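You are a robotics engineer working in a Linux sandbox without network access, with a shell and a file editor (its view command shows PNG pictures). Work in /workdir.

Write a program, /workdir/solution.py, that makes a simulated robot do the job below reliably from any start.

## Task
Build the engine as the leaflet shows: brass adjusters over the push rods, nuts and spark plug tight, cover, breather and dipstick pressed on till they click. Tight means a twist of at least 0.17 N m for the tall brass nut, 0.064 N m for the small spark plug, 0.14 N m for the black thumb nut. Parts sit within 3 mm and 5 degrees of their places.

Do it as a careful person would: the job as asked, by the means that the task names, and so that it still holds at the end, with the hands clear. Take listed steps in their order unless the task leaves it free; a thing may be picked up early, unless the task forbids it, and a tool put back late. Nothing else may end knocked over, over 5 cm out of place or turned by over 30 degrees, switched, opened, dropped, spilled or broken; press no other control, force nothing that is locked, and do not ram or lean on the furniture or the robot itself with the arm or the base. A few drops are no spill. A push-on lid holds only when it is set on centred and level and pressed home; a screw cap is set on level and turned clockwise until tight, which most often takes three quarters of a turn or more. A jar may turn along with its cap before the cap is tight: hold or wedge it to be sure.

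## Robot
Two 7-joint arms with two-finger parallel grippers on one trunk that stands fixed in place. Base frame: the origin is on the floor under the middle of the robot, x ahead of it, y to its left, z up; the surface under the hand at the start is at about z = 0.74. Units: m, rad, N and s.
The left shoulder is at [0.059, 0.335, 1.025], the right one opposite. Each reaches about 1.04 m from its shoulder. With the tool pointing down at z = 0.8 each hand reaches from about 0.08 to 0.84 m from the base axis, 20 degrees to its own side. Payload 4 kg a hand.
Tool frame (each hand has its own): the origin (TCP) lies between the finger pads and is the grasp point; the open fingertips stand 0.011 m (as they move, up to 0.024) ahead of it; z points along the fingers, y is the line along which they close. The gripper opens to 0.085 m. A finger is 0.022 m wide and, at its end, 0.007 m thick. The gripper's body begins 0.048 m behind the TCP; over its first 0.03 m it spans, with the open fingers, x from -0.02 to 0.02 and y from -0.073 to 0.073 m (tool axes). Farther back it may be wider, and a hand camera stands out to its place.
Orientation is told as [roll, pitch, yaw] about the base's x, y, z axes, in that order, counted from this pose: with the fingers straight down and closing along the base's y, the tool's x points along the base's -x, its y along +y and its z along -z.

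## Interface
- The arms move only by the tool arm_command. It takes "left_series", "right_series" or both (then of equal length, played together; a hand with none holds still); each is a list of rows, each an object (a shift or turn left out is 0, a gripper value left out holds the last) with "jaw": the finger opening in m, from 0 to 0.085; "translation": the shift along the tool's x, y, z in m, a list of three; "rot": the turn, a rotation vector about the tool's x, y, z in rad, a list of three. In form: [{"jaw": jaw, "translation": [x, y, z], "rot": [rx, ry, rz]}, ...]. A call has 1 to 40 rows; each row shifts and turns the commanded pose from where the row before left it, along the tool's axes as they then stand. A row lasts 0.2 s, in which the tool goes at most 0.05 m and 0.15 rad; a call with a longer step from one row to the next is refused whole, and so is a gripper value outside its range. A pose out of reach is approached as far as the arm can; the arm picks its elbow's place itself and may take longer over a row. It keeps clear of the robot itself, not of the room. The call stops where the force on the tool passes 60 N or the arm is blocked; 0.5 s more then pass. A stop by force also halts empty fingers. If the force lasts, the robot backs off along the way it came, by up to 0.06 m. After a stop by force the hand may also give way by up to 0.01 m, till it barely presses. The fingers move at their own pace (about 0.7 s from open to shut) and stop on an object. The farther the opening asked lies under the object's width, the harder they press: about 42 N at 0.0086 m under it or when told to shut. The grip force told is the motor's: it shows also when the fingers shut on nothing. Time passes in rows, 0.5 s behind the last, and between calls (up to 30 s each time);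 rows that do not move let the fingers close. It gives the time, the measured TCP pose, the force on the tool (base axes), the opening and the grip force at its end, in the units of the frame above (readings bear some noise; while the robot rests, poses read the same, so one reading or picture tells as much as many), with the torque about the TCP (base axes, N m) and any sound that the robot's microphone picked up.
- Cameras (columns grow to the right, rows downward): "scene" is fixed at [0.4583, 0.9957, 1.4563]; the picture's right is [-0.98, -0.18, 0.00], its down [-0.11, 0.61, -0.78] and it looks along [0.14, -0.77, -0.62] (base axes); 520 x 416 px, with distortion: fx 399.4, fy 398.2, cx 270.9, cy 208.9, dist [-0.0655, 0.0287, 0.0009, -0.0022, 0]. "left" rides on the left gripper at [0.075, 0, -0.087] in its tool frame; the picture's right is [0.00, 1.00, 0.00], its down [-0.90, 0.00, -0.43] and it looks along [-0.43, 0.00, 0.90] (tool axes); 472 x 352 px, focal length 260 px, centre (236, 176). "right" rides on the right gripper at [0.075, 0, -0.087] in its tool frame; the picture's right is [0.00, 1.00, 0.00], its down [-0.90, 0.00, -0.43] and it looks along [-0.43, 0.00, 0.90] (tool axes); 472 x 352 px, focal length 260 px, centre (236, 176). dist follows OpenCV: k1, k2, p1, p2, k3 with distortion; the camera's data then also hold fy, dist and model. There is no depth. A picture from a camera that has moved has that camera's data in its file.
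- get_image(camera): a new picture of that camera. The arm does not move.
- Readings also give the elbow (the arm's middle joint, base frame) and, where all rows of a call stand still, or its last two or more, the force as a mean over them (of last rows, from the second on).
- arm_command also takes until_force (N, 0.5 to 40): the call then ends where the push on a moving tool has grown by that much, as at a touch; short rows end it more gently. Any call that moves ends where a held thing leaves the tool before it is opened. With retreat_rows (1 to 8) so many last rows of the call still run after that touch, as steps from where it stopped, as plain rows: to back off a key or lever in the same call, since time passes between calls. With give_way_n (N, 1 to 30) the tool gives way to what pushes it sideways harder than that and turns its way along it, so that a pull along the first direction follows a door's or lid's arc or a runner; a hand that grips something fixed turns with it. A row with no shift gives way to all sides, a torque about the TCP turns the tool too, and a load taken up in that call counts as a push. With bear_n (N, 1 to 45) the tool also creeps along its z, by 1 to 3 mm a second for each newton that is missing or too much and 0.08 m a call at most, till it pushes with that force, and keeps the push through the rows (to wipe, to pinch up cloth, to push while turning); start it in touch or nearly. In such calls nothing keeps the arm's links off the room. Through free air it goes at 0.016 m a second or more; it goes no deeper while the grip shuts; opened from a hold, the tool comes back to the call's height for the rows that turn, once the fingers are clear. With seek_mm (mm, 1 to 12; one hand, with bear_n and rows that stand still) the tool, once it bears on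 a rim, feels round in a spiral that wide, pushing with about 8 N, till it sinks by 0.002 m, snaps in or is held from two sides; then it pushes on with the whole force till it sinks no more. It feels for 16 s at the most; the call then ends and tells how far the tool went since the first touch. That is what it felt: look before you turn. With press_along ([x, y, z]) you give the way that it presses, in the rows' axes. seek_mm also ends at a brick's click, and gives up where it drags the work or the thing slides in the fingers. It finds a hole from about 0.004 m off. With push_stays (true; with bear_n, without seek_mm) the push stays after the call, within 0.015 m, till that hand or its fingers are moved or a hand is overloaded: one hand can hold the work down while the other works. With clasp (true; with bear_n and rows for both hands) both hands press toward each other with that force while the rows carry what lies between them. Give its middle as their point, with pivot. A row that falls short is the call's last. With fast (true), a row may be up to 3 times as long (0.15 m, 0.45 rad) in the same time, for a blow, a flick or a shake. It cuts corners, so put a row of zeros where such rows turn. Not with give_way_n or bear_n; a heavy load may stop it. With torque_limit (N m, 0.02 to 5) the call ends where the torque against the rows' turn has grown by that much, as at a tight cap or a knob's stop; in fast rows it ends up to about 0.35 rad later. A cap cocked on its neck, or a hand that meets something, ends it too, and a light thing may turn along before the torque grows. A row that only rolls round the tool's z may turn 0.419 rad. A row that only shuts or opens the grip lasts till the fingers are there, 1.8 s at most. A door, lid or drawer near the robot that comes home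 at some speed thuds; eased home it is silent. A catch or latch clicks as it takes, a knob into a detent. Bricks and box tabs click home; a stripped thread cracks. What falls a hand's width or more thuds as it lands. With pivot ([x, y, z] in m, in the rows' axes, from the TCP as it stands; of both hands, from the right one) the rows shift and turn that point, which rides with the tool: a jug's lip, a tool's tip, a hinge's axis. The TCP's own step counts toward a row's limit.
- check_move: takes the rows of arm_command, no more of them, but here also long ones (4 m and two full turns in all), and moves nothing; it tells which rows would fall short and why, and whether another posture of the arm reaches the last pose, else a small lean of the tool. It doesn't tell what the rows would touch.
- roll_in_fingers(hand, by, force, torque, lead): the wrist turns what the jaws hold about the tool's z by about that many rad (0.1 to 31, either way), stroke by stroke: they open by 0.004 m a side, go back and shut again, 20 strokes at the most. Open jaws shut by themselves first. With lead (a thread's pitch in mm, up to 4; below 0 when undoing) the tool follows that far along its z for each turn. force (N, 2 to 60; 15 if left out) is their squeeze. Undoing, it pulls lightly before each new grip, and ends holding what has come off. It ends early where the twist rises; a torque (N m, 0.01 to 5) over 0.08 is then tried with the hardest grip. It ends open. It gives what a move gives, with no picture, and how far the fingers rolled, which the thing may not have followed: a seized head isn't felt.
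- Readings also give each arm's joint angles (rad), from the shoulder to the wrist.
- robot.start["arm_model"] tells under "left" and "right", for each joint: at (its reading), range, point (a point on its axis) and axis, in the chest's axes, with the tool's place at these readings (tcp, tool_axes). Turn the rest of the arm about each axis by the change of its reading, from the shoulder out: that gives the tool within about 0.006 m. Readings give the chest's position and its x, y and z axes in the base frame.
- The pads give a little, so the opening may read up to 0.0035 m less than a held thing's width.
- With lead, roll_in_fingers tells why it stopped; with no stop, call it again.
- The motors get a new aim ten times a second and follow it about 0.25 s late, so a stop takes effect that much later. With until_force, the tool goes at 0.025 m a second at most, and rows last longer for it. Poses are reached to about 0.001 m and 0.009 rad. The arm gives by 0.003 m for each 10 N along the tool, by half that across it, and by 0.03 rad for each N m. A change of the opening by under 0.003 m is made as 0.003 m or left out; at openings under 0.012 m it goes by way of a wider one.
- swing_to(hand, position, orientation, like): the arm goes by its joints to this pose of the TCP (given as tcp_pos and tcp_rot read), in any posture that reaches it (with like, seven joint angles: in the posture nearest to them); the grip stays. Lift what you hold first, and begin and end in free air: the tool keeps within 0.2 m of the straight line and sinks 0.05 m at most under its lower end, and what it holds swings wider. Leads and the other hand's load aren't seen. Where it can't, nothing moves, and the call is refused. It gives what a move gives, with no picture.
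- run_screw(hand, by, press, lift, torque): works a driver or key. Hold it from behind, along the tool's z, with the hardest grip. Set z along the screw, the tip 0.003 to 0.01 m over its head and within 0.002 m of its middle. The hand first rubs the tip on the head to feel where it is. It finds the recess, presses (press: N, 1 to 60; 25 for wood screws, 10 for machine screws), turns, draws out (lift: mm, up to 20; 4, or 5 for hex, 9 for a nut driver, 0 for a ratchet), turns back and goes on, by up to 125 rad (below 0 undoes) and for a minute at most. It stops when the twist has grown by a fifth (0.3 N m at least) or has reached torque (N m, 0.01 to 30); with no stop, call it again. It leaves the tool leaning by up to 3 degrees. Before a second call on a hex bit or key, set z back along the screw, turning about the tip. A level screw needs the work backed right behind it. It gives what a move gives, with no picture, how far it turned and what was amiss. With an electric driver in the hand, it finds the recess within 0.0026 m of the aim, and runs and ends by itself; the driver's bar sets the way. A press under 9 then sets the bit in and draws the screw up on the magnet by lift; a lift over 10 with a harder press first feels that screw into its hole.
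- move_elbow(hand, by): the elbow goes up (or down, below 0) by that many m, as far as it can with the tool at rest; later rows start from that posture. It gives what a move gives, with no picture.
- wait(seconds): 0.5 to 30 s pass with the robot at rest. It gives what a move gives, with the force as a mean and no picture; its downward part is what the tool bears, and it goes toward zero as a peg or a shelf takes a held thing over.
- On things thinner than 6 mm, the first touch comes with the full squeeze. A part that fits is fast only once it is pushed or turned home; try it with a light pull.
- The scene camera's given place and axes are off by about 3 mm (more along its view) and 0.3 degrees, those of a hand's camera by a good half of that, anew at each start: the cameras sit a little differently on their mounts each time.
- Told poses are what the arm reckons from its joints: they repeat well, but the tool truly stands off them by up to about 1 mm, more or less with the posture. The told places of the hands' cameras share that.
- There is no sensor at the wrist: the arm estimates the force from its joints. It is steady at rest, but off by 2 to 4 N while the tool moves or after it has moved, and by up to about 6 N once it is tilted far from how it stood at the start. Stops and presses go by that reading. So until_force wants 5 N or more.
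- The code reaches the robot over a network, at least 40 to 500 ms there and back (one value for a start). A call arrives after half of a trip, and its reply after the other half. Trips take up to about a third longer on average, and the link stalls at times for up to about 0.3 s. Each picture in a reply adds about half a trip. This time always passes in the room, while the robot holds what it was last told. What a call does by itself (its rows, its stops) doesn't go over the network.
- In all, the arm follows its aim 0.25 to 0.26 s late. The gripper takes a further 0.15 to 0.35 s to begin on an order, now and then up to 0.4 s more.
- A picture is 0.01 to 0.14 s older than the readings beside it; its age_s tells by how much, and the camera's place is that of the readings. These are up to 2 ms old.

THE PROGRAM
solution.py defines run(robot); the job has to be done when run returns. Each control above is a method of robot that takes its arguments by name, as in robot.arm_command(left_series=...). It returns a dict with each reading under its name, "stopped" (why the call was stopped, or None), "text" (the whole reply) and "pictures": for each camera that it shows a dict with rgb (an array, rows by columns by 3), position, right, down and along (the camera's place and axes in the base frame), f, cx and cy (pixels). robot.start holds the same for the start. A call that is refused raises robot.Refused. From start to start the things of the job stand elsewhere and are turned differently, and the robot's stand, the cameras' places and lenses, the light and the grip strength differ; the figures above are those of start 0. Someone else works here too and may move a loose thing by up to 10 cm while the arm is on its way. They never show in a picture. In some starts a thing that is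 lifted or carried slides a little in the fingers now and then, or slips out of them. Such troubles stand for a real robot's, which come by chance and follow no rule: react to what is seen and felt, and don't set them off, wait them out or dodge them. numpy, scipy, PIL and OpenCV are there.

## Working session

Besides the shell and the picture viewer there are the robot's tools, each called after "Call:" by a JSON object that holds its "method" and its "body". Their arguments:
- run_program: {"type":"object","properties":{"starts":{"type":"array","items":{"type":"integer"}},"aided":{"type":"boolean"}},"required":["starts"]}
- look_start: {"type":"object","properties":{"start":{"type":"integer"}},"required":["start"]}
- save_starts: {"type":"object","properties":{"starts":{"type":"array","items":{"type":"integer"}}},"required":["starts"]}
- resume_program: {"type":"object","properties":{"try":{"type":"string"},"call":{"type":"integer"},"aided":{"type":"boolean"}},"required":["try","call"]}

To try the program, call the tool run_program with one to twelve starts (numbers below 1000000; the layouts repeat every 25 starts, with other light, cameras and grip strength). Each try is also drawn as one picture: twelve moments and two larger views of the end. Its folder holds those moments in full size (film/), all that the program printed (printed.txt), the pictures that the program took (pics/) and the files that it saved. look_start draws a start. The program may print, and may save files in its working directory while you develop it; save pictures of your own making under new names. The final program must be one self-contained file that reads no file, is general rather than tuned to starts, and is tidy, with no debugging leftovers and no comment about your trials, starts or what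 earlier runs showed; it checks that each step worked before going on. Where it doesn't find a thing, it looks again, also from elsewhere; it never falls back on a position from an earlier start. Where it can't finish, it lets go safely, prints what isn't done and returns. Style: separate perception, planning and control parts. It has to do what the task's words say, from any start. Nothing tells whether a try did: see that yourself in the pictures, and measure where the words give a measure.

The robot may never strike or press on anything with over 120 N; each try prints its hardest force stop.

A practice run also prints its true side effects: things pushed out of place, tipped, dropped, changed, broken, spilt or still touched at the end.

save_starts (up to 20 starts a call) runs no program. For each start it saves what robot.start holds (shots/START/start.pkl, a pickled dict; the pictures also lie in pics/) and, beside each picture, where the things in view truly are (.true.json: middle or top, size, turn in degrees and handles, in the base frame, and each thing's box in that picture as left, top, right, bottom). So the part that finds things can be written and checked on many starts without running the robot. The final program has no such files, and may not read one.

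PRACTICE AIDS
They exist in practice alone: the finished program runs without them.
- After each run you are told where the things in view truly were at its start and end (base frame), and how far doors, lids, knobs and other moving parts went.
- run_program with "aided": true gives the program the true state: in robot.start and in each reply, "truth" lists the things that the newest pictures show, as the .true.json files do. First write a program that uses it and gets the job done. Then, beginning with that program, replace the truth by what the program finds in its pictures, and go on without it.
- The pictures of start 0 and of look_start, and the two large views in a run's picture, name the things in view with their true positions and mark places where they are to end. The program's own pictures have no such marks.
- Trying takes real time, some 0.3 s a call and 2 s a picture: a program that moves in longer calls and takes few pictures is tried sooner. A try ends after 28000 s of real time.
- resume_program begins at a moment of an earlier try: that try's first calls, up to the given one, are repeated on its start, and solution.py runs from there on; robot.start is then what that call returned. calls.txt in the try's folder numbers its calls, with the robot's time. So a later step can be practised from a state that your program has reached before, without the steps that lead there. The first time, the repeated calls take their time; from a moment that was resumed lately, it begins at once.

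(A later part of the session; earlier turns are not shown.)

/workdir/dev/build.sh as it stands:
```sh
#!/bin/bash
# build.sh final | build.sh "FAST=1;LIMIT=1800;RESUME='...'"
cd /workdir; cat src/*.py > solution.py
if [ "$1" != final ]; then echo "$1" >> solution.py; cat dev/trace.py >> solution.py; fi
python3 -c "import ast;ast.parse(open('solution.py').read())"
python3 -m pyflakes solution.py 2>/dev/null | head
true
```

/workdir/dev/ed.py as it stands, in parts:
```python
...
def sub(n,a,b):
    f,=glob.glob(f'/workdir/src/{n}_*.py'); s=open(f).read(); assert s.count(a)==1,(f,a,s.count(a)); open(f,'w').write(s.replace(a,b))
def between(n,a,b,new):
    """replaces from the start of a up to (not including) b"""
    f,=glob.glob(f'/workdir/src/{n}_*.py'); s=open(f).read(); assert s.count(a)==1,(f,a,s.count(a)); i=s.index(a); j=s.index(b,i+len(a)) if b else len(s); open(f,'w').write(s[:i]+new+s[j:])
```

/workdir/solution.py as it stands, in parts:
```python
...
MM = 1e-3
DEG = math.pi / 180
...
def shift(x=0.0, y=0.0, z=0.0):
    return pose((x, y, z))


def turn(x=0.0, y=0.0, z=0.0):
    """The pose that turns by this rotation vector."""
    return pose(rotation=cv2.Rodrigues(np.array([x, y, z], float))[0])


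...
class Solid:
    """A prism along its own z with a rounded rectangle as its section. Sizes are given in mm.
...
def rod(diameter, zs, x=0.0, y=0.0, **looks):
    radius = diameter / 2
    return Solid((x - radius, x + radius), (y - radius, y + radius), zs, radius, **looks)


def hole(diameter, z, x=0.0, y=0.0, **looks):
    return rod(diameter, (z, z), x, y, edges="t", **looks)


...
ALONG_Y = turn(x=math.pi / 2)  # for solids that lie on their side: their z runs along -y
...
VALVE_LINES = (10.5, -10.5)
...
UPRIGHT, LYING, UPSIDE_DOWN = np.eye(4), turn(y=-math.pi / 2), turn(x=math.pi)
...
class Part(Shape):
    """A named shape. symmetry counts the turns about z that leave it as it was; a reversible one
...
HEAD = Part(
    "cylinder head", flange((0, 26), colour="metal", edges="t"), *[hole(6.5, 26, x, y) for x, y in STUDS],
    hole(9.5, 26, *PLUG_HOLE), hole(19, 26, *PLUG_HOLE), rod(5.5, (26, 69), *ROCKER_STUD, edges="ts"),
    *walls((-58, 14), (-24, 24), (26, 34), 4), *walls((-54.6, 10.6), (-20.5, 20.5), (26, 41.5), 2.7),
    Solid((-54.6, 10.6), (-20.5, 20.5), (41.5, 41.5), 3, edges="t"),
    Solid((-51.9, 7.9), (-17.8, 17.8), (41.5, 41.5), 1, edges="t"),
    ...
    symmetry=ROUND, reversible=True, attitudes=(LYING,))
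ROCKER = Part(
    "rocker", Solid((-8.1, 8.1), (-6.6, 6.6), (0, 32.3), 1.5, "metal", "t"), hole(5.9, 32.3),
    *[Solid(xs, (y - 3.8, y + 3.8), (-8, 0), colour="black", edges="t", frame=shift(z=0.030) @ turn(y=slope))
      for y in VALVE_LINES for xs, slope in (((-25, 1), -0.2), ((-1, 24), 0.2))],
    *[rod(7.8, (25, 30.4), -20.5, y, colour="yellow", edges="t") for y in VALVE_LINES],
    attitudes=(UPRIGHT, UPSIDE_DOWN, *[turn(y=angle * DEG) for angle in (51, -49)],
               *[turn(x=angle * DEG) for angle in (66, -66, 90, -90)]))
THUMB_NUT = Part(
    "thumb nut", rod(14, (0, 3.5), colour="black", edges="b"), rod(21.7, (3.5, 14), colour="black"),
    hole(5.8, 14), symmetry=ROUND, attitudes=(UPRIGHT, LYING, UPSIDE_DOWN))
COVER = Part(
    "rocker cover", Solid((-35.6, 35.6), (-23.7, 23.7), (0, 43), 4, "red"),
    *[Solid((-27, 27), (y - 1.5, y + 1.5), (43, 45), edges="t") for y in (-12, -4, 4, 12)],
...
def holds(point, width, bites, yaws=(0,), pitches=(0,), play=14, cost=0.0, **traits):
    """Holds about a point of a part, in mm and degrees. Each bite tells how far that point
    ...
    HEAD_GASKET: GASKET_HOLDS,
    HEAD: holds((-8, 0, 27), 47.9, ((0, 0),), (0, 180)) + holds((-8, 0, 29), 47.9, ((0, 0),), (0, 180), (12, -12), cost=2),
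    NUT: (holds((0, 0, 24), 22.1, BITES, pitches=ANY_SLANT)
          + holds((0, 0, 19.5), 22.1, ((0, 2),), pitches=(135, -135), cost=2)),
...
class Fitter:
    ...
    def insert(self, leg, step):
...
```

```bash
cd /workdir; cat src/55_planning.py
```

```text
# --- Room for the gripper ---

@lru_cache(maxsize=None)
def gripper_points(opening_mm):
    """Points over the pads, and over the rest of the gripper; its back is left out."""
    def spread(solids, spacing):
        samples = [solid.face_samples(spacing * MM) for solid in solids]
        return np.vstack([points[normals[:, 2] > -0.5] for points, normals in samples])
    pads = [solid for solid in fingers(opening_mm).solids if solid.corners[:, 2].max() > 0]
    links = [solid for solid in fingers(opening_mm).solids if solid not in pads]
    return spread(pads, 3), np.vstack([spread(links, 7), spread(HAND_BODY, 12)])


def whole_gripper(opening):
    return np.vstack(gripper_points(round(opening / MM)))


class Room:
    """Grades the room that the gripper has between things: 0 none, 1 tight, 2 fair, 3 ample."""

    PLAYS = np.array([0, 5, 9, 14]) * MM
    COSTS = np.array([math.inf, 2.5, 0.7, 0])

    def __init__(self, things):
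        self.tight, self.fair, self.ample = (HeightMap(things, margin * MM) for margin in (1, 4, 8))

    def _points(self, width):
        """The gripper as it is just before it closes on this width, but reaching as deep as after."""
        opening = width + self.PLAYS[1]
        return [points + UP * (fingertip(width) - fingertip(opening))
                for points in gripper_points(round(opening / MM))]

    def grades(self, tools, width):
        pads, rest = self._points(width)
        grades = np.zeros(len(tools), int)
        for grade, (for_pads, for_rest, headroom) in enumerate(
                ((self.tight, self.fair, 3), (self.fair, self.ample, 3), (self.ample, self.ample, 12))):
            for heights, points, least in ((for_pads, pads, 0.4), (for_rest, rest, headroom)):
                left = np.flatnonzero(grades == grade)
                grades[left[heights.clearance(tools[left], points) < least * MM]] -= 10
            grades[grades == grade] += 1
        return grades % 10

    def headroom(self, tool, width):
        """How far the gripper can go down from this pose."""
        pads, rest = self._points(width)
        return min(self.tight.clearance(tool, pads)[0], self.fair.clearance(tool, rest)[0] - 2 * MM)


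# --- Which hand takes a part how, and where to ---

APPROACH, SHORT_APPROACH = 0.07, 0.035  # the straight way down to a part, and back up


@dataclass
class Grip:
    """A part's pose, the same turned by its symmetry to suit a hold, and the opening to come and go with."""
    resting: np.ndarray
    place: np.ndarray
    opening: float


@dataclass
class Leg:
    """One carry of a thing, to its seat if final, or else to a spot on the mat."""
    thing: Thing
    hand: "Hand"
    hold: Hold
    take: Grip
    leave: Grip
    final: bool
    cost: float


class Grips:
    """The best grip on a part at each of some poses, for each hand and each of the holds."""

    def __init__(self, part, holds, places, room, hands, tilt_cost=0.5):
        self.holds, self.hold_costs = holds, np.array([hold.cost for hold in holds])
        self.places = np.array(places)[:, None] @ part.symmetries
        tools = self.places[:, :, None] @ np.array([hold.tool for hold in self.holds])
        usable = (np.abs(tools[..., 2, 1]) < 0.22) & (tools[..., 2, 2] < 0.05)
        costs = np.full((len(hands), *usable.shape), math.inf)
        for hand, table in zip(hands, costs):
            table[usable] = hand_costs(hand, tools[usable]) + tilt_cost * tilt_costs(tools[usable])
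        widths = np.broadcast_to([hold.width for hold in self.holds], usable.shape)
        self.grades = np.zeros(usable.shape, int)
        for width in {hold.width for hold in self.holds}:
            chosen = np.isfinite(costs).any(0) & (widths == width)
            self.grades[chosen] = room.grades(tools[chosen], width)
        costs = np.moveaxis(costs + Room.COSTS[self.grades], 0, 2)
        self.turns, self.costs = costs.argmin(1), costs.min(1)

    def grip(self, place, hand, hold):
        best = self.turns[place, hand, hold]
        play = min(Room.PLAYS[self.grades[place, best, hold]], self.holds[hold].play)
        return Grip(self.places[place, 0], self.places[place, best], self.holds[hold].width + play)


def tilt_costs(tools):
    """Steep fingers are better, and so is a steep view."""
    fingers_tilt = np.arccos(np.clip(-tools[:, 2, 2], -1, 1))
    camera_tilt = np.arccos(np.clip(-tools[:, 2, :3] @ CAMERA_MOUNT[:3, 2], -1, 1))
    return (fingers_tilt / (40 * DEG)) ** 2 + (camera_tilt / (60 * DEG)) ** 2


def hand_costs(hand, tools, approach=APPROACH):
    """What it costs the hand to come down to each pose: strain, turning, and earlier failures there."""
    ease = np.minimum(hand.kinematics.ease(tools), hand.kinematics.ease(raised(tools, approach)))
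    costs = np.where(ease > 0.05, 3 * (1 - ease) ** 2, math.inf) + 0.1 * angles_to(tools, hand.aim)
    for failed in hand.failures:
        near = np.linalg.norm(tools[:, :3, 3] - failed[:3, 3], axis=1) < 0.03
        costs += 2 * (near & (angles_to(tools, failed) < 0.4))
    return costs


def angles_to(frames, other):
    return np.arccos(np.clip((np.sum(frames[:, :3, :3] * other[:3, :3], (1, 2)) - 1) / 2, -1, 1))


def free_spots(things, count=3):
    """Clear places on the mat, apart from each other, that both arms can get to."""
    handy = np.array([0.44, 0.0, TABLE])
    spots = handy + grid((0.12, 0.34), 0.02)
    room = np.min([thing.distance(spots + UP * 5 * MM) for thing in things], 0)
    worth = np.minimum(room, 0.09) - 0.1 * np.linalg.norm(spots - handy, axis=1)
    chosen = []
    for _ in range(count):
        chosen.append(spots[worth.argmax()])
        worth[np.linalg.norm(spots - chosen[-1], axis=1) < 0.12] = -1
    return chosen


def rough_holds(thing):
    """Holds across the thing as it lies, from any side, good enough for shifting it."""
    points, found = apply(thing.pose, thing.shape.skin) - thing.middle, []
    for yaw in np.arange(24) * 15:
        along, across = (points @ turn(z=yaw * DEG)[:3, :2]).T
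        low, high = np.percentile(across[np.abs(along) < 12 * MM], (0, 100))
        width = 3 * math.ceil((high - low) / (3 * MM))
        centre = apply(turn(z=yaw * DEG), [0, (low + high) / 2, 0]) + thing.middle
        for pitch, lift in itertools.product(either_way(0, 15, 30, 45), (1.5, 7.5)):
            depth = (-points[:, 2].min() / MM - lift - 11 * abs(math.sin(pitch * DEG))) / math.cos(pitch * DEG)
            if depth > -2 and width < 78:
                hold, = holds(centre / MM, width, ((0, min(depth, 10)),), (yaw,), (pitch,))
                found.append(Hold(inverse(thing.pose) @ hold.tool, apply(inverse(thing.pose), centre),
                                  hold.width, hold.play, 0.1 * lift, rough=True))
    return found


class Router:
    """Plans how a part gets to its seat: in one carry, or with new grips at spots on the mat."""

    REGRIP = 2.5

    def __init__(self, bench, hands):
        self.bench, self.hands = bench, hands

    def leg(self, thing, goal):
        """The first leg of the cheapest way for the thing to the goal, or None."""
        part, things = thing.shape, self.bench.things(without=thing)
        room = self._room(part, things)
        at_home = any(gap(home, thing.pose)[0] < 0.012 for home in self._homes(part))
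        taking = Grips(part, HOLDS[part], [thing.pose], room if at_home else Room(things), self.hands)
        if np.isinf(taking.costs.min()):
            return None
        seating = Grips(part, HOLDS[part], [goal], room, self.hands, tilt_cost=1.0)
        seating.costs[..., [hold.rough for hold in HOLDS[part]]] = math.inf
        direct = self._cheapest(thing, taking, seating, final=True)
        if direct and direct.cost < taking.costs.min() + seating.costs.min() + self.REGRIP:
            return direct
        resting = Grips(part, HOLDS[part], self._places(part, part.rests_from(thing.pose), things), room, self.hands)
        onward = seating.costs[0]
        for _ in range(3):
            remaining = (resting.costs + resting.hold_costs + onward).min((1, 2)) + self.REGRIP
            onward = np.minimum(onward, (resting.costs + remaining[:, None, None]).min(0))
        indirect = self._cheapest(thing, taking, resting, remaining[:, None, None])
        return min(filter(None, (direct, indirect)), key=lambda leg: leg.cost, default=None)

    def leg_aside(self, thing):
        """A leg that takes the thing, lying as it does, to a clear spot, or None."""
        part, room = thing.shape, Room(self.bench.things(without=thing))
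        places = self._places(part, [nearest_attitude(part.rests, thing.pose)], self.bench.things())
        for choice in filter(None, (HOLDS[part], rough_holds(thing))) if part not in GASKETS else ():
            leg = self._cheapest(thing, Grips(part, choice, [thing.pose], room, self.hands),
                                 Grips(part, choice, places, room, self.hands))
            if leg:
                return leg
        return None

    def refuge(self, leg):
        """Where to leave a thing that cannot go on: at a clear spot, or else where it came from."""
        part, things = leg.thing.shape, self.bench.things()
        places = self._places(part, [nearest_attitude(part.rests, leg.take.resting)], things)
        grips = Grips(part, [leg.hold], places, self._room(part, things), [leg.hand])
        if np.isinf(grips.costs.min()):
            return leg.take
        return grips.grip(grips.costs.argmin(), 0, 0)

    def obstacles(self, thing):
        """The loose things that keep the gripper from its best grip on the thing, the worst first."""
        grips = Grips(thing.shape, HOLDS[thing.shape], [thing.pose], Room(self.bench.fixed), self.hands)
        _, hand, hold = np.unravel_index((grips.costs + grips.hold_costs).argmin(), grips.costs.shape)
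        grip = grips.grip(0, hand, hold)
        gripper = apply(grip.place @ grips.holds[hold].tool, whole_gripper(grip.opening))
        gaps = {other: other.distance(gripper).min() for other in self.bench.loose if other is not thing}
        return sorted((other for other in gaps if gaps[other] < 0.015), key=gaps.get)

    def _homes(self, part):
        """Where a gasket lay at first. Its rest, which it mostly hides, is known to leave room there."""
        return [thing.pose for thing in self.bench.at_first.things if thing.shape is part and part in GASKETS]

    @staticmethod
    def _room(part, things):
        return Room([thing for thing in things if part not in GASKETS or thing.shape is not GASKET_REST])

    def _places(self, part, rests, things):
        return self._homes(part) + [shift(*spot) @ turn(z=yaw) @ rest for spot in free_spots(things) for rest in rests
                                    for yaw in np.arange(12 if part.can_turn(rest) else 1) * math.pi / 6]

    def _cheapest(self, thing, taking, leaving, remaining=0.0, final=False):
        costs = taking.costs + taking.hold_costs + leaving.costs + remaining
        place, hand, hold = np.unravel_index(costs.argmin(), costs.shape)
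        if np.isinf(costs.min()):
            return None
        return Leg(thing, self.hands[hand], taking.holds[hold], taking.grip(0, hand, hold),
                   leaving.grip(place, hand, hold), final, costs.min())


def upright_tools(point):
    """Poses with the fingers straight down at this point, all round."""
    return np.array([tool_pose(point, yaw) for yaw in np.arange(24) * math.pi / 12])


def screwing_grip(thing, seat, room, hands):
    """A hand, a pose and an opening for turning the thing, with room all round down to its seat."""
    options = []
    for hold in filter(lambda hold: np.allclose(hold.tool[:2, 2:], 0), HOLDS[thing.shape]):
        tools = upright_tools(thing.pose[:3, 3] + hold.tool[:3, 3])
        lowest = raised(tools, seat[2, 3] - thing.pose[2, 3] - 1.5 * MM)
        crowding = 5 * np.mean(room.grades(lowest, hold.width + 7 * MM) == 0)
        for hand in hands:
            costs = hand_costs(hand, tools, SHORT_APPROACH) + 0.5 * np.abs(hand.kinematics.solve(tools)[0][:, 6])
            options.append((costs.min() + hold.cost + 4 * crowding, hand, tools[costs.argmin()], hold.width + 10 * MM))
    return best_option(options, f"turn the {thing.shape.name}")


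def pressing_pose(thing, room, hands):
    """A hand and a pose with its closed fingertips on the middle of the thing's top."""
    top = thing.pose[:3, 3] + UP * thing.shape.hull[:, 2].max()
    tools = upright_tools(top + UP * fingertip(0))
    crowding = Room.COSTS[room.grades(raised(tools, -5 * MM), 0)]
    costs = [hand_costs(hand, tools, SHORT_APPROACH) + crowding for hand in hands]
    return best_option([(cost.min(), hand, tools[cost.argmin()]) for hand, cost in zip(hands, costs)],
                       f"press on the {thing.shape.name}")


def best_option(options, purpose):
    cost, *choice = min(options, key=lambda option: option[0])
    if np.isinf(cost):
        raise Trouble(f"no hand has room to {purpose}")
    return choice


# --- Where to look from, and how to get there ---

TRAVEL_FLOOR, TRAVEL_MARGIN = TABLE + 0.06, 0.015


def viewpoint(hands, things, screens, target, distance, yaw, slant):
    """A hand and a pose, clear of the things, that show the target past the screens: from about
    this far, with about this yaw of the tool and this angle of the view from the vertical."""
    wishes = np.array(list(itertools.product(np.arange(-12, 12) * 15 * DEG, np.array([-30, -15, 0, 15, 30, 45]) * DEG,
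                                             (1, 1.25, 1.5))))
    tools = []
    for turned, slanted, stretch in wishes:
        facing = tool_pose((0, 0, 0), yaw + turned, 25 * DEG - slanted)
        tools.append(shift(*target - apply(facing @ CAMERA_MOUNT, [0, 0, distance * stretch])) @ facing)
    tools = np.array(tools)
    costs = 0.6 * np.abs(wishes[:, 0]) + 3 * np.abs(wishes[:, 1] - slant) + 3 * (wishes[:, 2] - 1)
    heights = HeightMap(things, TRAVEL_MARGIN)
    costs[heights.clearance(tools, whole_gripper(FULLY_OPEN)[::3]) < TRAVEL_MARGIN] = math.inf
    eyes = (tools @ CAMERA_MOUNT)[:, :3, 3]
    hidden = np.zeros(len(eyes), bool)
    for screen in filter(lambda screen: screen.distance(target) > MM, screens):
        hidden |= screen.hides(eyes, target)
    costs += 5 * hidden
    totals = [costs + hand_costs(hand, tools, approach=0) for hand in hands]
    return best_option([(total.min(), hand, tools[total.argmin()]) for hand, total in zip(hands, totals)], "look")


def taut(heights):
    """The lowest line over the heights that nowhere sags."""
    corners = []
    for k, height in enumerate(heights):
        while len(corners) > 1 and np.interp(corners[-1], (corners[-2], k),
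                                             (heights[corners[-2]], height)) >= heights[corners[-1]]:
            corners.pop()
        corners.append(k)
    return np.interp(np.arange(len(heights)), corners, heights[corners])


def ways_over(hand, goal, heights, points):
    """Ways that take these points of the tool's frame up, over the heights and down to the goal:
    first those that come easily to the arm, the plainest of them first."""
    direct = hand.kinematics.way(hand.aim, hand.joints[6], [goal], 0.03)
    halfway = direct[len(direct) // 2]
    detours = [pose(frame[:3, 3] + share * (hand.kinematics.handy - frame[:3, 3]) * [1, 1, 0], frame[:3, :3])
               for share in (0.4, 1) for frame in (halfway, hand.aim, goal)]
    upright, awkward = [straightened(hand.aim), straightened(goal)], []
    for stops in ([], *([detour] for detour in detours), upright):
        targets = [*stops, goal]
        poses = np.array([hand.aim] + hand.kinematics.way(hand.aim, hand.joints[6], targets, 0.03))
        lifts = ndimage.maximum_filter1d(np.maximum(TRAVEL_MARGIN - heights.clearance(poses, points), 0), 3)
        poses[:, 2, 3] = taut(poses[:, 2, 3] + lifts)
        corners = [hand.aim, *poses, goal]
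        way = [step for start, end in zip(corners, corners[1:]) for step in glide(start, end)]
        ease = hand.kinematics.ease(poses, roll_matters=False).min()
        if ease > 0:
            yield way
        else:
            awkward.append((ease, way))
    yield from (way for _, way in sorted(awkward, key=lambda pair: -pair[0]))


# --- Where to feel for a hole ---

class HoleHunt:
    """The chances of where a hole is, near the tool pose centre, as taps keep missing it."""

    CAPTURE, CHAMFER = 0.55 * MM, 1.4 * MM

    def __init__(self, centre):
        across = unit(centre[:3, 1] * [1, 1, 0])
        offsets = grid((4 * MM, 4 * MM), 0.1 * MM)
        self.spots = (centre[:3, 3] + offsets @ np.array([across, np.cross(UP, across), UP]))[:, :2]
        self.beside = (centre[:3, 3] + 4 * MM * across)[:2]
        spread = np.sum((offsets[:, :2] / (0.7 * MM, 0.9 * MM)) ** 2, 1)
        self.chances = (1 + spread / 4) ** -3

    def miss(self, spot, depth):
        """A tap came to stand this deep under the rim; it sinks a little where the hole is near."""
        distances = np.linalg.norm(self.spots - spot, axis=1)
        if depth > -MM:
            self.chances *= 1 - 0.85 * np.exp(-(distances / self.CAPTURE) ** 4)
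        if depth > self.CHAMFER / 2:
            self.chances *= 0.3 + np.exp(-(distances / (self.CAPTURE + self.CHAMFER)) ** 4)

    def next_try(self):
        side = round(math.sqrt(len(self.chances)))
        return self.spots[ndimage.gaussian_filter(self.chances.reshape(side, side), 5).argmax()]
```

```bash
cd /workdir; cat src/70_control.py
```

```text
# =============================================================================
# Control: one arm with its gripper and camera.
# =============================================================================

def rows_through(poses):
    """The rows that take the tool from the first of the poses through the others."""
    steps = [inverse(before) @ after for before, after in zip(poses, poses[1:])]
    return [{"translation": step[:3, 3].tolist(), "rot": rotation_vector(step).tolist()} for step in steps]


class Hand:
    """Moves one tool through poses of the base frame and keeps its latest readings."""

    ROWS_PER_CALL = 40
    SQUEEZE = 10 * MM
    TOUCH = 5  # N

    def __init__(self, robot, side, sounds):
        self.robot, self.side, self.sounds = robot, side, sounds
        self.kinematics, self.camera = Kinematics(robot.start, side), Camera()
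        self.load, self.jaw = None, FULLY_OPEN
        self.failures = []  # poses at which this hand did not succeed
        self.read(robot.start)

    def call(self, control, **arguments):
        try:
            reply = getattr(self.robot, control)(**arguments)
        except self.robot.Refused as refusal:
            raise Trouble(f"{control} was refused: {refusal}") from refusal
        self.sounds.append(str(reply.get("heard", "")))
        return reply

    def read(self, reply):
        def reading(name):
            return np.array(reply[f"{self.side}_{name}"], float)
        facing = Rotation.from_euler("xyz", reading("tcp_rot")).as_matrix()
        self.pose = self.aim = pose(reading("tcp_pos"), facing) @ FINGERS_DOWN
        self.opening = float(reading("grip_width"))
        self.joints = reading("joint angles")
        self.stopped = reply.get("stopped") or ""
        if self.load and ("left the tool" in self.stopped or self.opening < self.jaw + MM):
            load, self.load = self.load, None
            raise Trouble(f"the {load.shape.name} slipped out", apply(self.pose, load.middle))

    @property
    def height(self):
        return self.pose[2, 3]

    def shot(self):
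        return self.call("get_image", camera=self.side)["pictures"][self.side]

    def picture(self):
        return self.camera.picture(self.shot(), self.opening)

    # --- Moves ---

    def send(self, poses, jaw=None, **options):
        """One call through these poses. True if it ran to its end and the tool followed."""
        rows = rows_through([self.aim, *poses])
        if jaw is not None:
            rows[0]["jaw"] = self.jaw = float(np.clip(jaw, 0, FULLY_OPEN))
        self.read(self.call("arm_command", **{f"{self.side}_series": rows}, **options))
        distance, angle = gap(poses[-1], self.pose)
        followed = not self.stopped and distance < 3.5 * MM and angle < 0.05
        if followed:  # the arm lands with some scatter, so its readings count only in part
            self.aim = glide(poses[-1], self.pose, distance / 1.5 + 1e-9, math.inf)[0]
        return followed

    def can_follow(self, poses):
        chosen = np.linspace(len(poses) - 1, 0, min(len(poses), self.ROWS_PER_CALL)).round().astype(int)[::-1]
        rows = rows_through([self.aim, *(poses[k] for k in chosen)])
        return "fall short" not in self.call("check_move", **{f"{self.side}_series": rows})["text"]

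    def follow(self, poses, jaw=None):
        """Goes through free air along these poses and comes to rest at the last."""
        poses = np.array([*poses, poses[-1]])
        for batch in np.array_split(poses, math.ceil(len(poses) / self.ROWS_PER_CALL)):
            if not self.send(batch, jaw):
                distance, angle = gap(batch[-1], self.pose)
                if self.stopped or distance > 15 * MM or angle > 0.1:
                    self.failures.append(poses[-1])
                    raise Trouble(f"the {self.side} arm fell short: {self.stopped or 'out of reach'}")
                self.send(glide(self.aim, batch[-1]) + [batch[-1]])
            jaw = None

    def move(self, target):
        self.follow(glide(self.aim, target, 0.015))

    def rise(self, height=APPROACH):
        """Goes straight up, as far as the arm can."""
        top = raised(self.aim, height)
        self.send(glide(self.aim, top, 0.012) + [top])

    def lower(self, target, step=1.25 * MM, force=TOUCH):
        """Goes down to the target, or until it touches something. True if it got there."""
        for _ in range(12):
            poses, before = glide(self.aim, target, step), self.height
            if self.send(poses[:self.ROWS_PER_CALL], until_force=force):
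                if len(poses) <= self.ROWS_PER_CALL:
                    return True
            elif self.height > before - MM:  # a stop that a second push gets past was no touch
                break
        return False

    def lift_elbow(self):
        sag = self.kinematics.elbow_sag(self.pose, self.joints)
        if sag > 0.035:
            self.read(self.call("move_elbow", hand=self.side, by=min(sag - 0.005, 0.3)))

    def swing_home(self):
        """Goes, high over the things, to its parking place and into its usual posture."""
        home = raised(self.kinematics.parking, 0.03)
        if self.height < home[2, 3]:
            self.rise(home[2, 3] - self.height)
        if self.height < home[2, 3] - 0.02:
            self.send(glide(self.aim, straightened(at_height(self.aim, home[2, 3]))))
        if self.height < home[2, 3] - 0.02:
            raise Trouble(f"the {self.side} arm cannot get clear")
        facing = Rotation.from_matrix((home @ FINGERS_DOWN)[:3, :3]).as_euler("xyz")
        self.read(self.call("swing_to", hand=self.side, position=home[:3, 3].tolist(), orientation=facing.tolist(),
                            like=self.kinematics.solve(home)[0][0].tolist()))

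    # --- Gripping ---

    def grasp(self, part, hold, tool):
        """Comes down on the part, for which the tool should stand at this pose, grips it and lifts it."""
        self.lower(raised(hold.entry(tool), 8 * MM), step=4 * MM, force=8)
        self.lower(raised(tool, -2.5 * MM * hold.grazing), step=MM if hold.grazing else 2 * MM)
        if self.height > tool[2, 3] + 2.5 * MM:
            raise Trouble(f"the fingers met something at the {part.name}", tool[:3, 3])
        self.send([raised(self.aim, -0.8 * MM * hold.grazing)], jaw=0 if hold.rough else hold.width - self.SQUEEZE)
        if self.opening < 3 * MM or not hold.rough and abs(self.opening - hold.width) > 2 * MM:
            raise Trouble(f"the fingers did not close on the {part.name} as they should", tool[:3, 3])
        error = inverse(self.pose) @ tool
        slack = shift(error[0, 3], 0, error[2, 3]) @ turn(y=rotation_vector(error)[1])
        held = slack @ inverse(hold.tool)
        self.load = Load(part, held, apply(held, hold.point), -self.pose[2, :3])
        self.rise()
        if self.stopped:
            raise Trouble(f"the {part.name} does not come up", tool[:3, 3])

    def release(self, hold, opening):
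        """Opens the fingers and takes them out and straight up."""
        self.load = None
        self.send([self.aim], jaw=opening)
        if hold.reach_in:
            self.lower(hold.entry(self.aim), step=4 * MM)
        self.rise()

    # --- Fitting by feel ---

    def gauge(self, mouth):
        """Sets the load on the rim beside its hole, and gives the mouth's pose at the height felt there."""
        beside = pose([*HoleHunt(mouth).beside, mouth[2, 3]], mouth[:3, :3])
        self.move(at_height(beside, self.aim[2, 3]))
        self.lower(raised(beside, 5 * MM), step=2.5 * MM)
        touched, rim = not self.lower(raised(beside, -10 * MM)), self.height
        self.move(raised(self.aim, 3 * MM))
        return at_height(mouth, rim) if touched else mouth

    def ease_in(self, mouth, depth, push):
        """Takes the load down by depth from the pose where its way in begins, and by up to push
        beyond. Where it comes down on a rim, it feels for the hole. True if it went in."""
        self.move(at_height(mouth, self.aim[2, 3]))
        self.lower(raised(mouth, 2 * MM), step=2.5 * MM)
        for _ in range(3):
            self.lower(raised(mouth, -depth - push))
            if mouth[2, 3] - self.height > min(depth - 2.5 * MM, max(8 * MM, depth - 10 * MM)):
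                return True
            if not self._feel_for_hole(mouth):
                break
            mouth = pose([*self.pose[:2, 3], mouth[2, 3]], mouth[:3, :3])
        return False

    def _feel_for_hole(self, centre, taps=30):
        """Taps round the centre until the load sinks. True if it does."""
        hunt, first = HoleHunt(centre), self.pose[:3, 3]
        self._tap(centre, hunt.beside, first[2])
        rim = max(self.height, first[2])
        hunt.miss(first[:2], rim - first[2])
        for _ in range(taps):
            self._tap(centre, hunt.next_try(), rim)
            if self.height < rim - 3 * MM:
                return True
            hunt.miss(self.pose[:2, 3], rim - self.height)
        return False

    def _tap(self, facing, spot, rim):
        above = pose([*spot, rim + 2.5 * MM], facing[:3, :3])
        lifted_off = at_height(self.aim, above[2, 3])
        self.send(glide(self.aim, lifted_off) + glide(lifted_off, above) + [above])
        self.send(glide(self.aim, at_height(above, rim - 4.5 * MM), MM), until_force=self.TOUCH)

    # --- Fastening ---

    def screw(self, torque):
        """Turns what is between the fingers clockwise until the twist has risen to the torque
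        twice running. Gives how far it turned, and whether it did rise so."""
        turned, stalls = 0.0, 0
        for _ in range(6):
            reply = self.call("roll_in_fingers", hand=self.side, by=2 if stalls else 15,
                              lead=THREAD_PITCH / MM, torque=torque)
            self.read(reply)
            turned += float(reply.get("fingers rolled", 0))
            stalls = stalls + 1 if "rose to the torque" in reply["text"] else 0
            if stalls == 2 or "hold nothing" in reply["text"]:
                break
        return turned, stalls == 2

    def heard_click(self):
        return any(word in sound for sound in self.sounds for word in ("snap", "click"))

    def press(self):
        """Presses ever harder on what is under the fingertips until it clicks, and backs off."""
        for force in (15, 25, 35, 45):
            if not self.heard_click():
                self.send([self.aim] * 5, bear_n=force)
        self.rise(0.08)
```

```bash
cd /workdir; cat src/80_job.py
```

```text
# =============================================================================
# The job: looking, fetching, fitting and fastening, step by step.
# =============================================================================

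class Fitter:
    """Builds the engine with both hands, one at a time."""

    SURVEY = {"right": ((0.44, -0.15), (0.44, -0.42), (0.72, -0.42), (0.72, -0.15)),
              "left": ((0.44, 0.3), (0.44, 0.52), (0.7, 0.52), (0.72, 0.3), (0.72, 0.08), (0.44, 0.08))}
    OUTLOOKS = ((180, 0), (90, 25), (270, 25))  # the tool's yaw and the slant of the view, in degrees
    CLOSE, NEARBY, OVERVIEW = 0.19, 0.3, 0.4  # distances to look from
    ROUNDS = 14  # at most, for one step

    def __init__(self, robot):
        self.sounds = []
        self.hands = [Hand(robot, side, self.sounds) for side in ("right", "left")]
        self.bench = Bench()
        self.router = Router(self.bench, self.hands)
        self.to_do = list(STEPS)
        self.outlooks = itertools.cycle(self.OUTLOOKS)
        self.hand, self.leg = self.hands[0], None  # the hand that moved last, and the last carry
        self.delivered = None  # the step whose part was last let go in its place
        self.sought = Counter()  # what was still missing after the last survey
        self.screwed = Counter()  # how far each step's part has been turned

    def build(self):
        for hand in self.hands:
            with suppress(Trouble):
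                hand.swing_home()
        self.get_acquainted()
        while self.to_do:
            self.fit(self.to_do[0])
            self.to_do.pop(0)

    def fit(self, step):
        """Carries out one step. Each round begins with a look at how the last one left things."""
        site = None
        for _ in range(self.ROUNDS):
            try:
                self.put_back()
                if self.delivered is step and self.is_in_place(step, site, step.shows) or (
                        not self.look_for(step.part, site) and self.is_in_place(step, site, step.shows - 0.07)):
                    return self.fasten(step)
                site = self.carry(step)
            except Trouble as trouble:
                print(f"{step.part.name}: {trouble}")
                site = site if trouble.site is None else trouble.site
        raise Trouble(f"the {step.part.name} could not be fitted")

    def withdraw(self):
        """Puts down what is still held and takes both hands clear."""
        for action in (self.put_back, self.let_go, *(partial(self.park, hand) for hand in self.hands)):
            try:
                action()
            except Trouble as trouble:
                print(f"While withdrawing: {trouble}")

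    # --- Getting about ---

    def obstacles(self):
        """The known things. A part that is unaccounted for may be standing over its seat."""
        things = self.bench.things()
        for step in self.to_do[:1] if self.leg and not self.leg.hand.load else ():
            if self.bench.missing()[step.part]:
                things.append(Thing(step.part, raised(self.bench.seat(step), step.travel + step.way_in)))
        return things

    def travel(self, hand, goal, jaw=None):
        """Takes the hand over the things to the goal, once the other is out of the way."""
        for other in self.hands:
            if other is not hand:
                self.park(other)
        self.hand = hand
        self._fly(hand, goal, jaw)

    def park(self, hand):
        if gap(hand.aim, hand.kinematics.parking)[0] > 0.05:
            self._fly(hand, hand.kinematics.parking, None)

    def _fly(self, hand, goal, jaw):
        heights = HeightMap(self.obstacles(), TRAVEL_MARGIN, TRAVEL_FLOOR)
        points = [whole_gripper(opening)[::2] for opening in (hand.opening, jaw) if opening is not None]
        if hand.load:
            points.append(apply(hand.load.pose, some_of(hand.load.shape.skin, 600)))
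        points = np.vstack(points)
        clearance = heights.clearance(hand.aim, points)[0]
        if clearance < 0:
            hand.rise(TRAVEL_MARGIN - clearance)
        for bring_into_posture in (hand.lift_elbow, hand.swing_home):
            bring_into_posture()
            way = next(filter(hand.can_follow, ways_over(hand, goal, heights, points)), None)
            if way:
                return hand.follow(way, jaw)
        hand.failures.append(goal)
        raise Trouble(f"the {hand.side} arm finds no way there")

    # --- Looking ---

    def go_and_see(self, hands, target, distance, yaw, slant, of=None):
        """Brings one of the hands to where its camera shows the target, which may be part of a thing."""
        screens = self.bench.things(without=of)
        hand, tool = viewpoint(hands, self.obstacles(), screens, target, distance, yaw, slant)
        self.travel(hand, tool, FULLY_OPEN)
        return hand

    def survey(self):
        """Pictures of the whole bench, each time from another side. The first calibrate the cameras."""
        (yaw, slant), pictures = next(self.outlooks), []
        for hand in self.hands:
            shots, tools = [], []
            for x, y in self.SURVEY[hand.side]:
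                with suppress(Trouble):
                    self.go_and_see([hand], np.array([x, y, TABLE]), self.OVERVIEW, yaw * DEG, slant * DEG)
                    shots.append(hand.shot())
                    tools.append(hand.pose)
            if shots and not hand.camera.calibrated:
                hand.camera.calibrate(shots, tools)
            pictures += [hand.camera.picture(shot, FULLY_OPEN) for shot in shots]
        return pictures

    def get_acquainted(self):
        """Finds the things, and the engine's exact place."""
        for _ in self.OUTLOOKS:
            if self.bench.missing() or not self.bench.the(CRANKCASE):
                pictures = self.survey()
                self.bench.search(pictures)
                self.bench.remember(pictures)
        self.sought, engine = self.bench.missing(), self.bench.the(CRANKCASE)
        if not engine:
            raise Trouble("the crankcase is not to be seen")
        self.bench.refine(engine, self.look_round(engine, apply(engine.pose, [0, 0, 0.1]), 0.24))

    def look_round(self, thing, target, distance):
        """Pictures of this point of the thing from three sides, as far as the arms get there."""
        pictures = []
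        for yaw in (90, 180, 270):
            with suppress(Trouble):
                pictures.append(self.go_and_see(self.hands, target, distance, yaw * DEG, 30 * DEG, of=thing).picture())
        return pictures

    def look_for(self, part, site):
        """Looks for what has gone missing: round the site, and then all over the mat. The fixtures' low
        parts, which bear likenesses of many things, are searched only after that. True if it turned up."""
        pictures = []
        self.bench.mirages.clear()
        for yaw, slant in self.OUTLOOKS if site is not None else ():
            if self.bench.missing() - self.sought:
                spot = np.array([*site[:2], TABLE])
                pictures.append(self.go_and_see(self.hands, spot, self.NEARBY, yaw * DEG, slant * DEG).picture())
                self.take_stock(pictures, Area(spot, (0.15, 0.15)))
        if self.bench.missing() - self.sought or not self.loose(part):
            self.take_stock(self.survey() + pictures, replace(Bench.MAT, height=6 * MM * (part in self.sought)))
        lost, self.sought = self.bench.missing() - self.sought, self.bench.missing()
        return not lost

    def take_stock(self, pictures, area):
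        """Forgets what the pictures no longer show, searches them for what is missing, and has a
        close look at what turns up."""
        bench = self.bench
        for thing in dict.fromkeys(thing for picture in pictures for thing in bench.in_view(picture)):
            best = View(pictures, bench.things(without=thing)).best_for(thing.shape, thing.pose).pictures
            if not bench.review(thing, best):
                bench.forget(thing)
        for _ in range(3):
            if all([bench.reconsider(thing, self.look_round(thing, thing.middle, self.CLOSE + thing.shape.radius / 2))
                    for thing in bench.search(pictures, area)]):
                break

    def loose(self, part):
        return [thing for thing in self.bench.loose if thing.shape is part]

    def study(self, leg):
        """Takes close pictures of the leg's thing until it is clear how it lies, and corrects by them
        that thing and its neighbours."""
        thing, yaw, pictures = leg.thing, heading(leg.take.place @ leg.hold.tool), []
        distance = self.CLOSE + thing.shape.radius / 2
        least = Bench.SURE if thing.shape is PUSH_ROD else Bench.DOUBTFUL  # any bright edge resembles a rod
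        for turned, slant in ((0, 15), (90, 35), (-90, 35)):
            self.go_and_see([leg.hand], thing.middle, distance, yaw + turned * DEG, slant * DEG, of=thing)
            pictures.append(leg.hand.picture())
            sighting = self.bench.review(thing, pictures, 10 * MM, either_way=True, least=least)
            self.confirm(thing, sighting)
            if sighting.lead > 0.08:
                break
        for other in self.bench.in_view(pictures[0]):
            if other is not thing and other.distance(thing.middle) < thing.shape.radius + 0.05:
                self.bench.review(other, pictures[:1])
        return pictures

    def confirm(self, thing, is_there):
        if not is_there:
            self.bench.forget(thing)
            raise Trouble(f"the {thing.shape.name} is not where it was", thing.middle)

    # --- Carrying ---

    def carry(self, step):
        """Makes one carry toward the step's seat. Gives the place where the thing was left."""
        goal = raised(self.bench.seat(step), step.travel + step.drop)
        rough = self.choose(step.part, goal)
        thing, close_ups = rough.thing, self.study(rough)
        leg = thing.shape is step.part and self.router.leg(thing, goal) or self.router.leg_aside(thing)
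        if not leg:
            raise Trouble(f"there is no room to grip the {thing.shape.name}")
        self.pick_up(leg, close_ups)
        if leg.final:
            self.insert(leg, step)
        else:
            self.set_down(leg, leg.leave)
        return leg.leave.place[:3, 3]

    def choose(self, part, goal):
        """The best leg for any part of this kind, or else one that takes it or a neighbour into the open."""
        legs = list(filter(None, (self.router.leg(thing, goal) for thing in self.loose(part))))
        if legs:
            return min(legs, key=lambda leg: leg.cost)
        for thing in self.loose(part):
            for other in (thing, *self.router.obstacles(thing)):
                leg = self.router.leg_aside(other)
                if leg:
                    return leg
        doubted = self.loose(part)
        for thing in doubted:
            self.bench.forget(thing)
        raise Trouble(f"no {part.name} is in sight and within reach", doubted[0].middle if doubted else goal[:3, 3])

    def pick_up(self, leg, close_ups):
        hand, thing, planned = leg.hand, leg.thing, leg.thing.pose
        self.travel(hand, raised(leg.hold.entry(leg.take.place @ leg.hold.tool), APPROACH), leg.take.opening)
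        picture = hand.picture()
        if thing in self.bench.in_view(picture, share=0.6):
            is_there = self.bench.review(thing, [picture], 3 * MM, least=Bench.FAINT)
            self.confirm(thing, is_there and gap(planned, thing.pose)[0] < 5 * MM)
            self.bench.refine(thing, [picture, *close_ups])
        leg.take.place = thing.pose @ inverse(planned) @ leg.take.place
        tool = leg.take.place @ leg.hold.tool
        hand.move(raised(leg.hold.entry(tool), APPROACH - 0.01))
        self.bench.forget(thing)
        self.leg, self.delivered = leg, None
        try:
            hand.grasp(thing.shape, leg.hold, tool)
        except Trouble:
            hand.failures.append(tool)
            hand.release(leg.hold, leg.take.opening)
            raise

    def set_down(self, leg, grip):
        hand, thing = leg.hand, leg.thing
        thing.pose, tool = grip.resting, grip.place @ inverse(hand.load.pose)
        depth = RACKED[thing.shape][1] if self.bench.is_racked(thing) else 0
        self.travel(hand, raised(tool, depth + 0.04))
        if depth:
            hand.ease_in(raised(tool, depth), depth, push=3 * MM)
        else:
            hand.lower(raised(tool, -3 * MM), step=2 * MM)
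        self.bench.loose.append(thing)
        hand.release(leg.hold, grip.opening)

    def put_back(self):
        """Puts down what is still in the fingers."""
        if self.leg and self.leg.hand.load:
            self.set_down(self.leg, self.router.refuge(self.leg))

    def let_go(self):
        """Lowers what is still in the fingers until it touches, and leaves it there."""
        if self.hand.load:
            self.hand.lower(at_height(self.hand.aim, TABLE), step=4 * MM)
            self.hand.release(self.leg.hold, self.leg.take.opening)

    # --- Fitting ---

    def insert(self, leg, step):
        hand, part = leg.hand, step.part
        room = Room(self.bench.things())
        goal = raised(leg.leave.place, -step.drop)
        hover = raised(goal, max(step.way_in, -room.tight.clearance(goal, part.skin)[0]) + 12 * MM)
        self.travel(hand, hover @ inverse(hand.load.pose))
        for _ in range(3):
            picture = self.check_load(leg)
            distance, angle = gap(hand.pose @ hand.load.pose, hover)
            if distance < 3 * MM and angle < 3 * DEG:
                break
            hand.move(hover @ inverse(hand.load.pose))
        drop = np.clip(MM - room.headroom(goal @ inverse(hand.load.pose), leg.hold.width), 0, step.drop)
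        held = Thing(part, picture.gripper.pose @ hand.load.pose)
        tool = self.bench.drift(step.host, picture, [held]) @ goal @ inverse(hand.load.pose)
        self.sounds.clear()
        self.screwed[step] = 0
        mouth = raised(tool, step.way_in)
        if step.shallow:
            mouth = hand.gauge(mouth)
        if not hand.ease_in(mouth, step.way_in - drop, push=0 if drop else 3 * MM):
            hand.failures.append(tool)
            raise Trouble(f"the {part.name} finds no way in")
        self.delivered = step
        hand.release(leg.hold, leg.leave.opening)

    def check_load(self, leg):
        """Takes a picture and learns from it how the load now sits in the fingers."""
        hand = leg.hand
        picture = hand.picture()
        sighting = sight_load(picture, hand.load)
        if sighting.edges < 0.15 or abs(hand.opening - leg.hold.width) > 2.5 * MM:
            hand.failures.append(leg.take.place @ leg.hold.tool)
            raise Trouble(f"the {hand.load.shape.name} does not sit in the fingers as it should")
        hand.load.pose = sighting.pose
        return picture

    def is_in_place(self, step, site, least):
        """Whether a part that was let go at the site shows, with at least this score, on its seat or
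        on its thread or catch. The hand looks from where it is, and at need from elsewhere."""
        part, seat, pictures = step.part, self.bench.seat(step), []
        if site is None or not self.bench.missing()[part] or math.dist(site[:2], seat[:2, 3]) > part.radius + 0.02:
            return False
        places = [raised(seat, height) for height in {0, step.travel / 2, step.travel}]
        top = apply(seat, UP * part.hull[:, 2].max())
        for turned in (0, 120, 120, 120):
            if turned:
                self.go_and_see(self.hands, top, self.CLOSE, heading(self.hand.aim) + turned * DEG, 25 * DEG)
            picture = self.hand.picture()
            if picture.shows(top[None]).all():
                picture.stand_at(inverse(self.bench.drift(step.host, picture, [Thing(part, seat)])) @ picture.camera)
                pictures.append(picture)
                sighting = self.bench.sight_at(part, places, pictures)
                distance, angle = min(gap(sighting.pose, place) for place in places)
                if sighting.score > least and sighting.colours > 0.6 and distance < 4 * MM and angle < 5 * DEG:
                    return True
        return False

    # --- Fastening ---

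    def fasten(self, step):
        seat = self.bench.seat(step)
        if step.torque:
            self.screw_on(step, seat)
        elif step.travel:
            self.press_on(step, seat)
        self.bench.fixed.append(Thing(step.part, seat))

    def come_over(self, hand, tool, opening, thing, host):
        """Brings the hand over its pose at the thing, and gives that pose as a picture corrects it."""
        self.travel(hand, raised(tool, SHORT_APPROACH), opening)
        tool = pose(apply(self.bench.drift(host, hand.picture(), [thing]), tool[:3, 3]), tool[:3, :3])
        hand.move(raised(tool, SHORT_APPROACH - 5 * MM))
        return tool

    def screw_on(self, step, seat):
        def travel_left():
            return max(step.travel - self.screwed[step] * THREAD_PITCH / (2 * math.pi), 0)
        thing = Thing(step.part, raised(seat, travel_left()))
        hand, tool, opening = screwing_grip(thing, seat, Room(self.bench.things()), self.hands)
        hand.lower(self.come_over(hand, tool, opening, thing, step.host), step=2.5 * MM)
        turned, tight = hand.screw(step.torque)
        self.screwed[step] += turned
        hand.rise(SHORT_APPROACH)
        if not tight or travel_left() > 2 * MM:
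            raise Trouble(f"the {step.part.name} did not go tight on its seat", seat[:3, 3])

    def press_on(self, step, seat):
        if not self.hand.heard_click():
            thing = Thing(step.part, raised(seat, step.travel))
            hand, tool = pressing_pose(thing, Room(self.bench.things()), self.hands)
            hand.lower(raised(self.come_over(hand, tool, 0.0, thing, step.host), -6 * MM))
            hand.press()
        if not self.hand.heard_click():
            raise Trouble(f"the {step.part.name} did not click", seat[:3, 3])


def run(robot):
    fitter = Fitter(robot)
    try:
        fitter.build()
    except Trouble as trouble:
        print(f"Stopped: {trouble}. Not done: {', '.join(step.part.name for step in fitter.to_do)}.")
    fitter.withdraw()
```

```bash
cd /workdir; cat dev/ed.py; cat dev/t_rock.py; awk 'length>120{print FILENAME": "FNR": "length}' src/*.py
```

```text
import glob
def sub(n,a,b):
    f,=glob.glob(f'/workdir/src/{n}_*.py'); s=open(f).read(); assert s.count(a)==1,(f,a,s.count(a)); open(f,'w').write(s.replace(a,b))
def between(n,a,b,new):
    """replaces from the start of a up to (not including) b"""
    f,=glob.glob(f'/workdir/src/{n}_*.py'); s=open(f).read(); assert s.count(a)==1,(f,a,s.count(a)); i=s.index(a); j=s.index(b,i+len(a)) if b else len(s); open(f,'w').write(s[:i]+new+s[j:])
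import os
exec(open('/workdir/dev/show.py').read())
import time
def tilt(P): return math.degrees(math.acos(np.clip(P[2,2],-1,1)))
def cases(runs):
    for d in runs:
        S=shots(d); ns=sorted(S)
        for i,n in enumerate(ns):
            s=S[n]
            if not s.stack or s.stack[0]=='build' or s.stack==[]: pass
            t=[t for t in s.truth if 'rocker assembly' in t['name']]
            if t and t[0]['tilt']>5 and s.stack[:1]!=['look_round'] and i+3<len(ns) and all(S[k].stack[:1]==['look_round'] for k in ns[i+1:i+4]):
                yield d,n,s,[S[k] for k in ns[i+1:i+4]],t[0]
if __name__=='__main__':
  if 'EDIT' in os.environ: exec(os.environ['EDIT'])
  ims=[]
  for d,n,s,close,t in cases(sys.argv[1:]):
    b=s.bench(); t0=time.time(); found=[x for x in b.search([s.pic],Area(np.array(t['centre'])+[.02,.03,0],(.15,.15))) if x.shape is ROCKER]
    txt='%s %d true %d:'%(d[-3:],n,t['tilt'])
    def desc(th,pics): return ' t%.0f e%.1f s%.2f'%(tilt(th.pose),np.linalg.norm(th.middle-t['centre'])*1e3,View(pics,b.things(th)).judge(ROCKER,th.pose).score)
    if found:
        th=found[0]; txt+=desc(th,[s.pic]); pics=[c.pic for c in close]; ok=b.reconsider(th,pics); txt+=' | %s'%ok+desc(th,pics)
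        ims.append(zoom(close[0],ROCKER,th.pose,z=3,n=250))
    print(txt,'%.0fs'%(time.time()-t0),flush=True)
  tile(ims,5,'/tmp/s%s.png'%sys.argv[1][-3:])
src/30_parts.py: 144: 121
src/30_parts.py: 147: 121
src/35_steps.py: 63: 123
```

```bash
cd /workdir; python3 - <<'E'
import sys; sys.path.insert(0,'dev')
from ed import *
between(30,'ROCKER = Part(','THUMB_NUT = Part(','''ROCKER = Part(
    "rocker", Solid((-8.1, 8.1), (-6.6, 6.6), (0, 32.3), 1.5, "metal"),
    hole(5.9, 32.3), hole(5.9, 0, frame=UPSIDE_DOWN),
    *[solid for y in VALVE_LINES for solid in (
        Solid((-24.5, 24), (y - 3.7, y + 3.7), (20.3, 24), colour="black", edges="b"),
        *[Solid(xs, (y - 3.7, y + 3.7), zs, colour="black", edges="t", frame=shift(z=32 * MM) @ turn(y=slope))
          for xs, zs, slope in (((-25.3, -2), (-5, 0), -0.25), ((2, 25.3), (-4, 0), 0.32))],
        rod(7.8, (26.5, 30.4), -20.5, y, colour="yellow", edges="t"))],
    *[hole(7.7, 14.5, 0, 26, frame=turn(z=angle) @ ALONG_Y) for angle in (0, math.pi)],
    attitudes=(UPRIGHT, UPSIDE_DOWN, *[turn(y=angle * DEG) for angle in (50, -49)],
               *[turn(x=angle * DEG) for angle in (69, -69, 90, -90)]))
''')
sub(35,'''    HEAD: holds((-8, 0, 27), 47.9, ((0, 0),), (0, 180)) + holds((-8, 0, 29), 47.9, ((0, 0),), (0, 180), (12, -12), cost=2),
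''','''    HEAD: (holds((-8, 0, 27), 47.9, ((0, 0),), (0, 180))
           + holds((-8, 0, 29), 47.9, ((0, 0),), (0, 180), (12, -12), cost=2)),
''')
E
awk 'length>120{print FILENAME": "FNR": "length}' src/*.py
dev/build.sh final; cp solution.py /tmp/final_v1.py; wc solution.py
cd /workdir; (nohup python3 dev/t_rock.py 044_start152 044_start157 > /tmp/rock_a.txt 2>&1 &) ; (nohup python3 dev/t_rock.py 044_start154 > /tmp/rock_b.txt 2>&1 &) ; sleep 45; cat /tmp/rock_a.txt /tmp/rock_b.txt
```

```text
  2306  13590 115181 solution.py
154 225 true 180: t90 e68.8 s0.63 | False t90 e68.8 s0.00 29s
```

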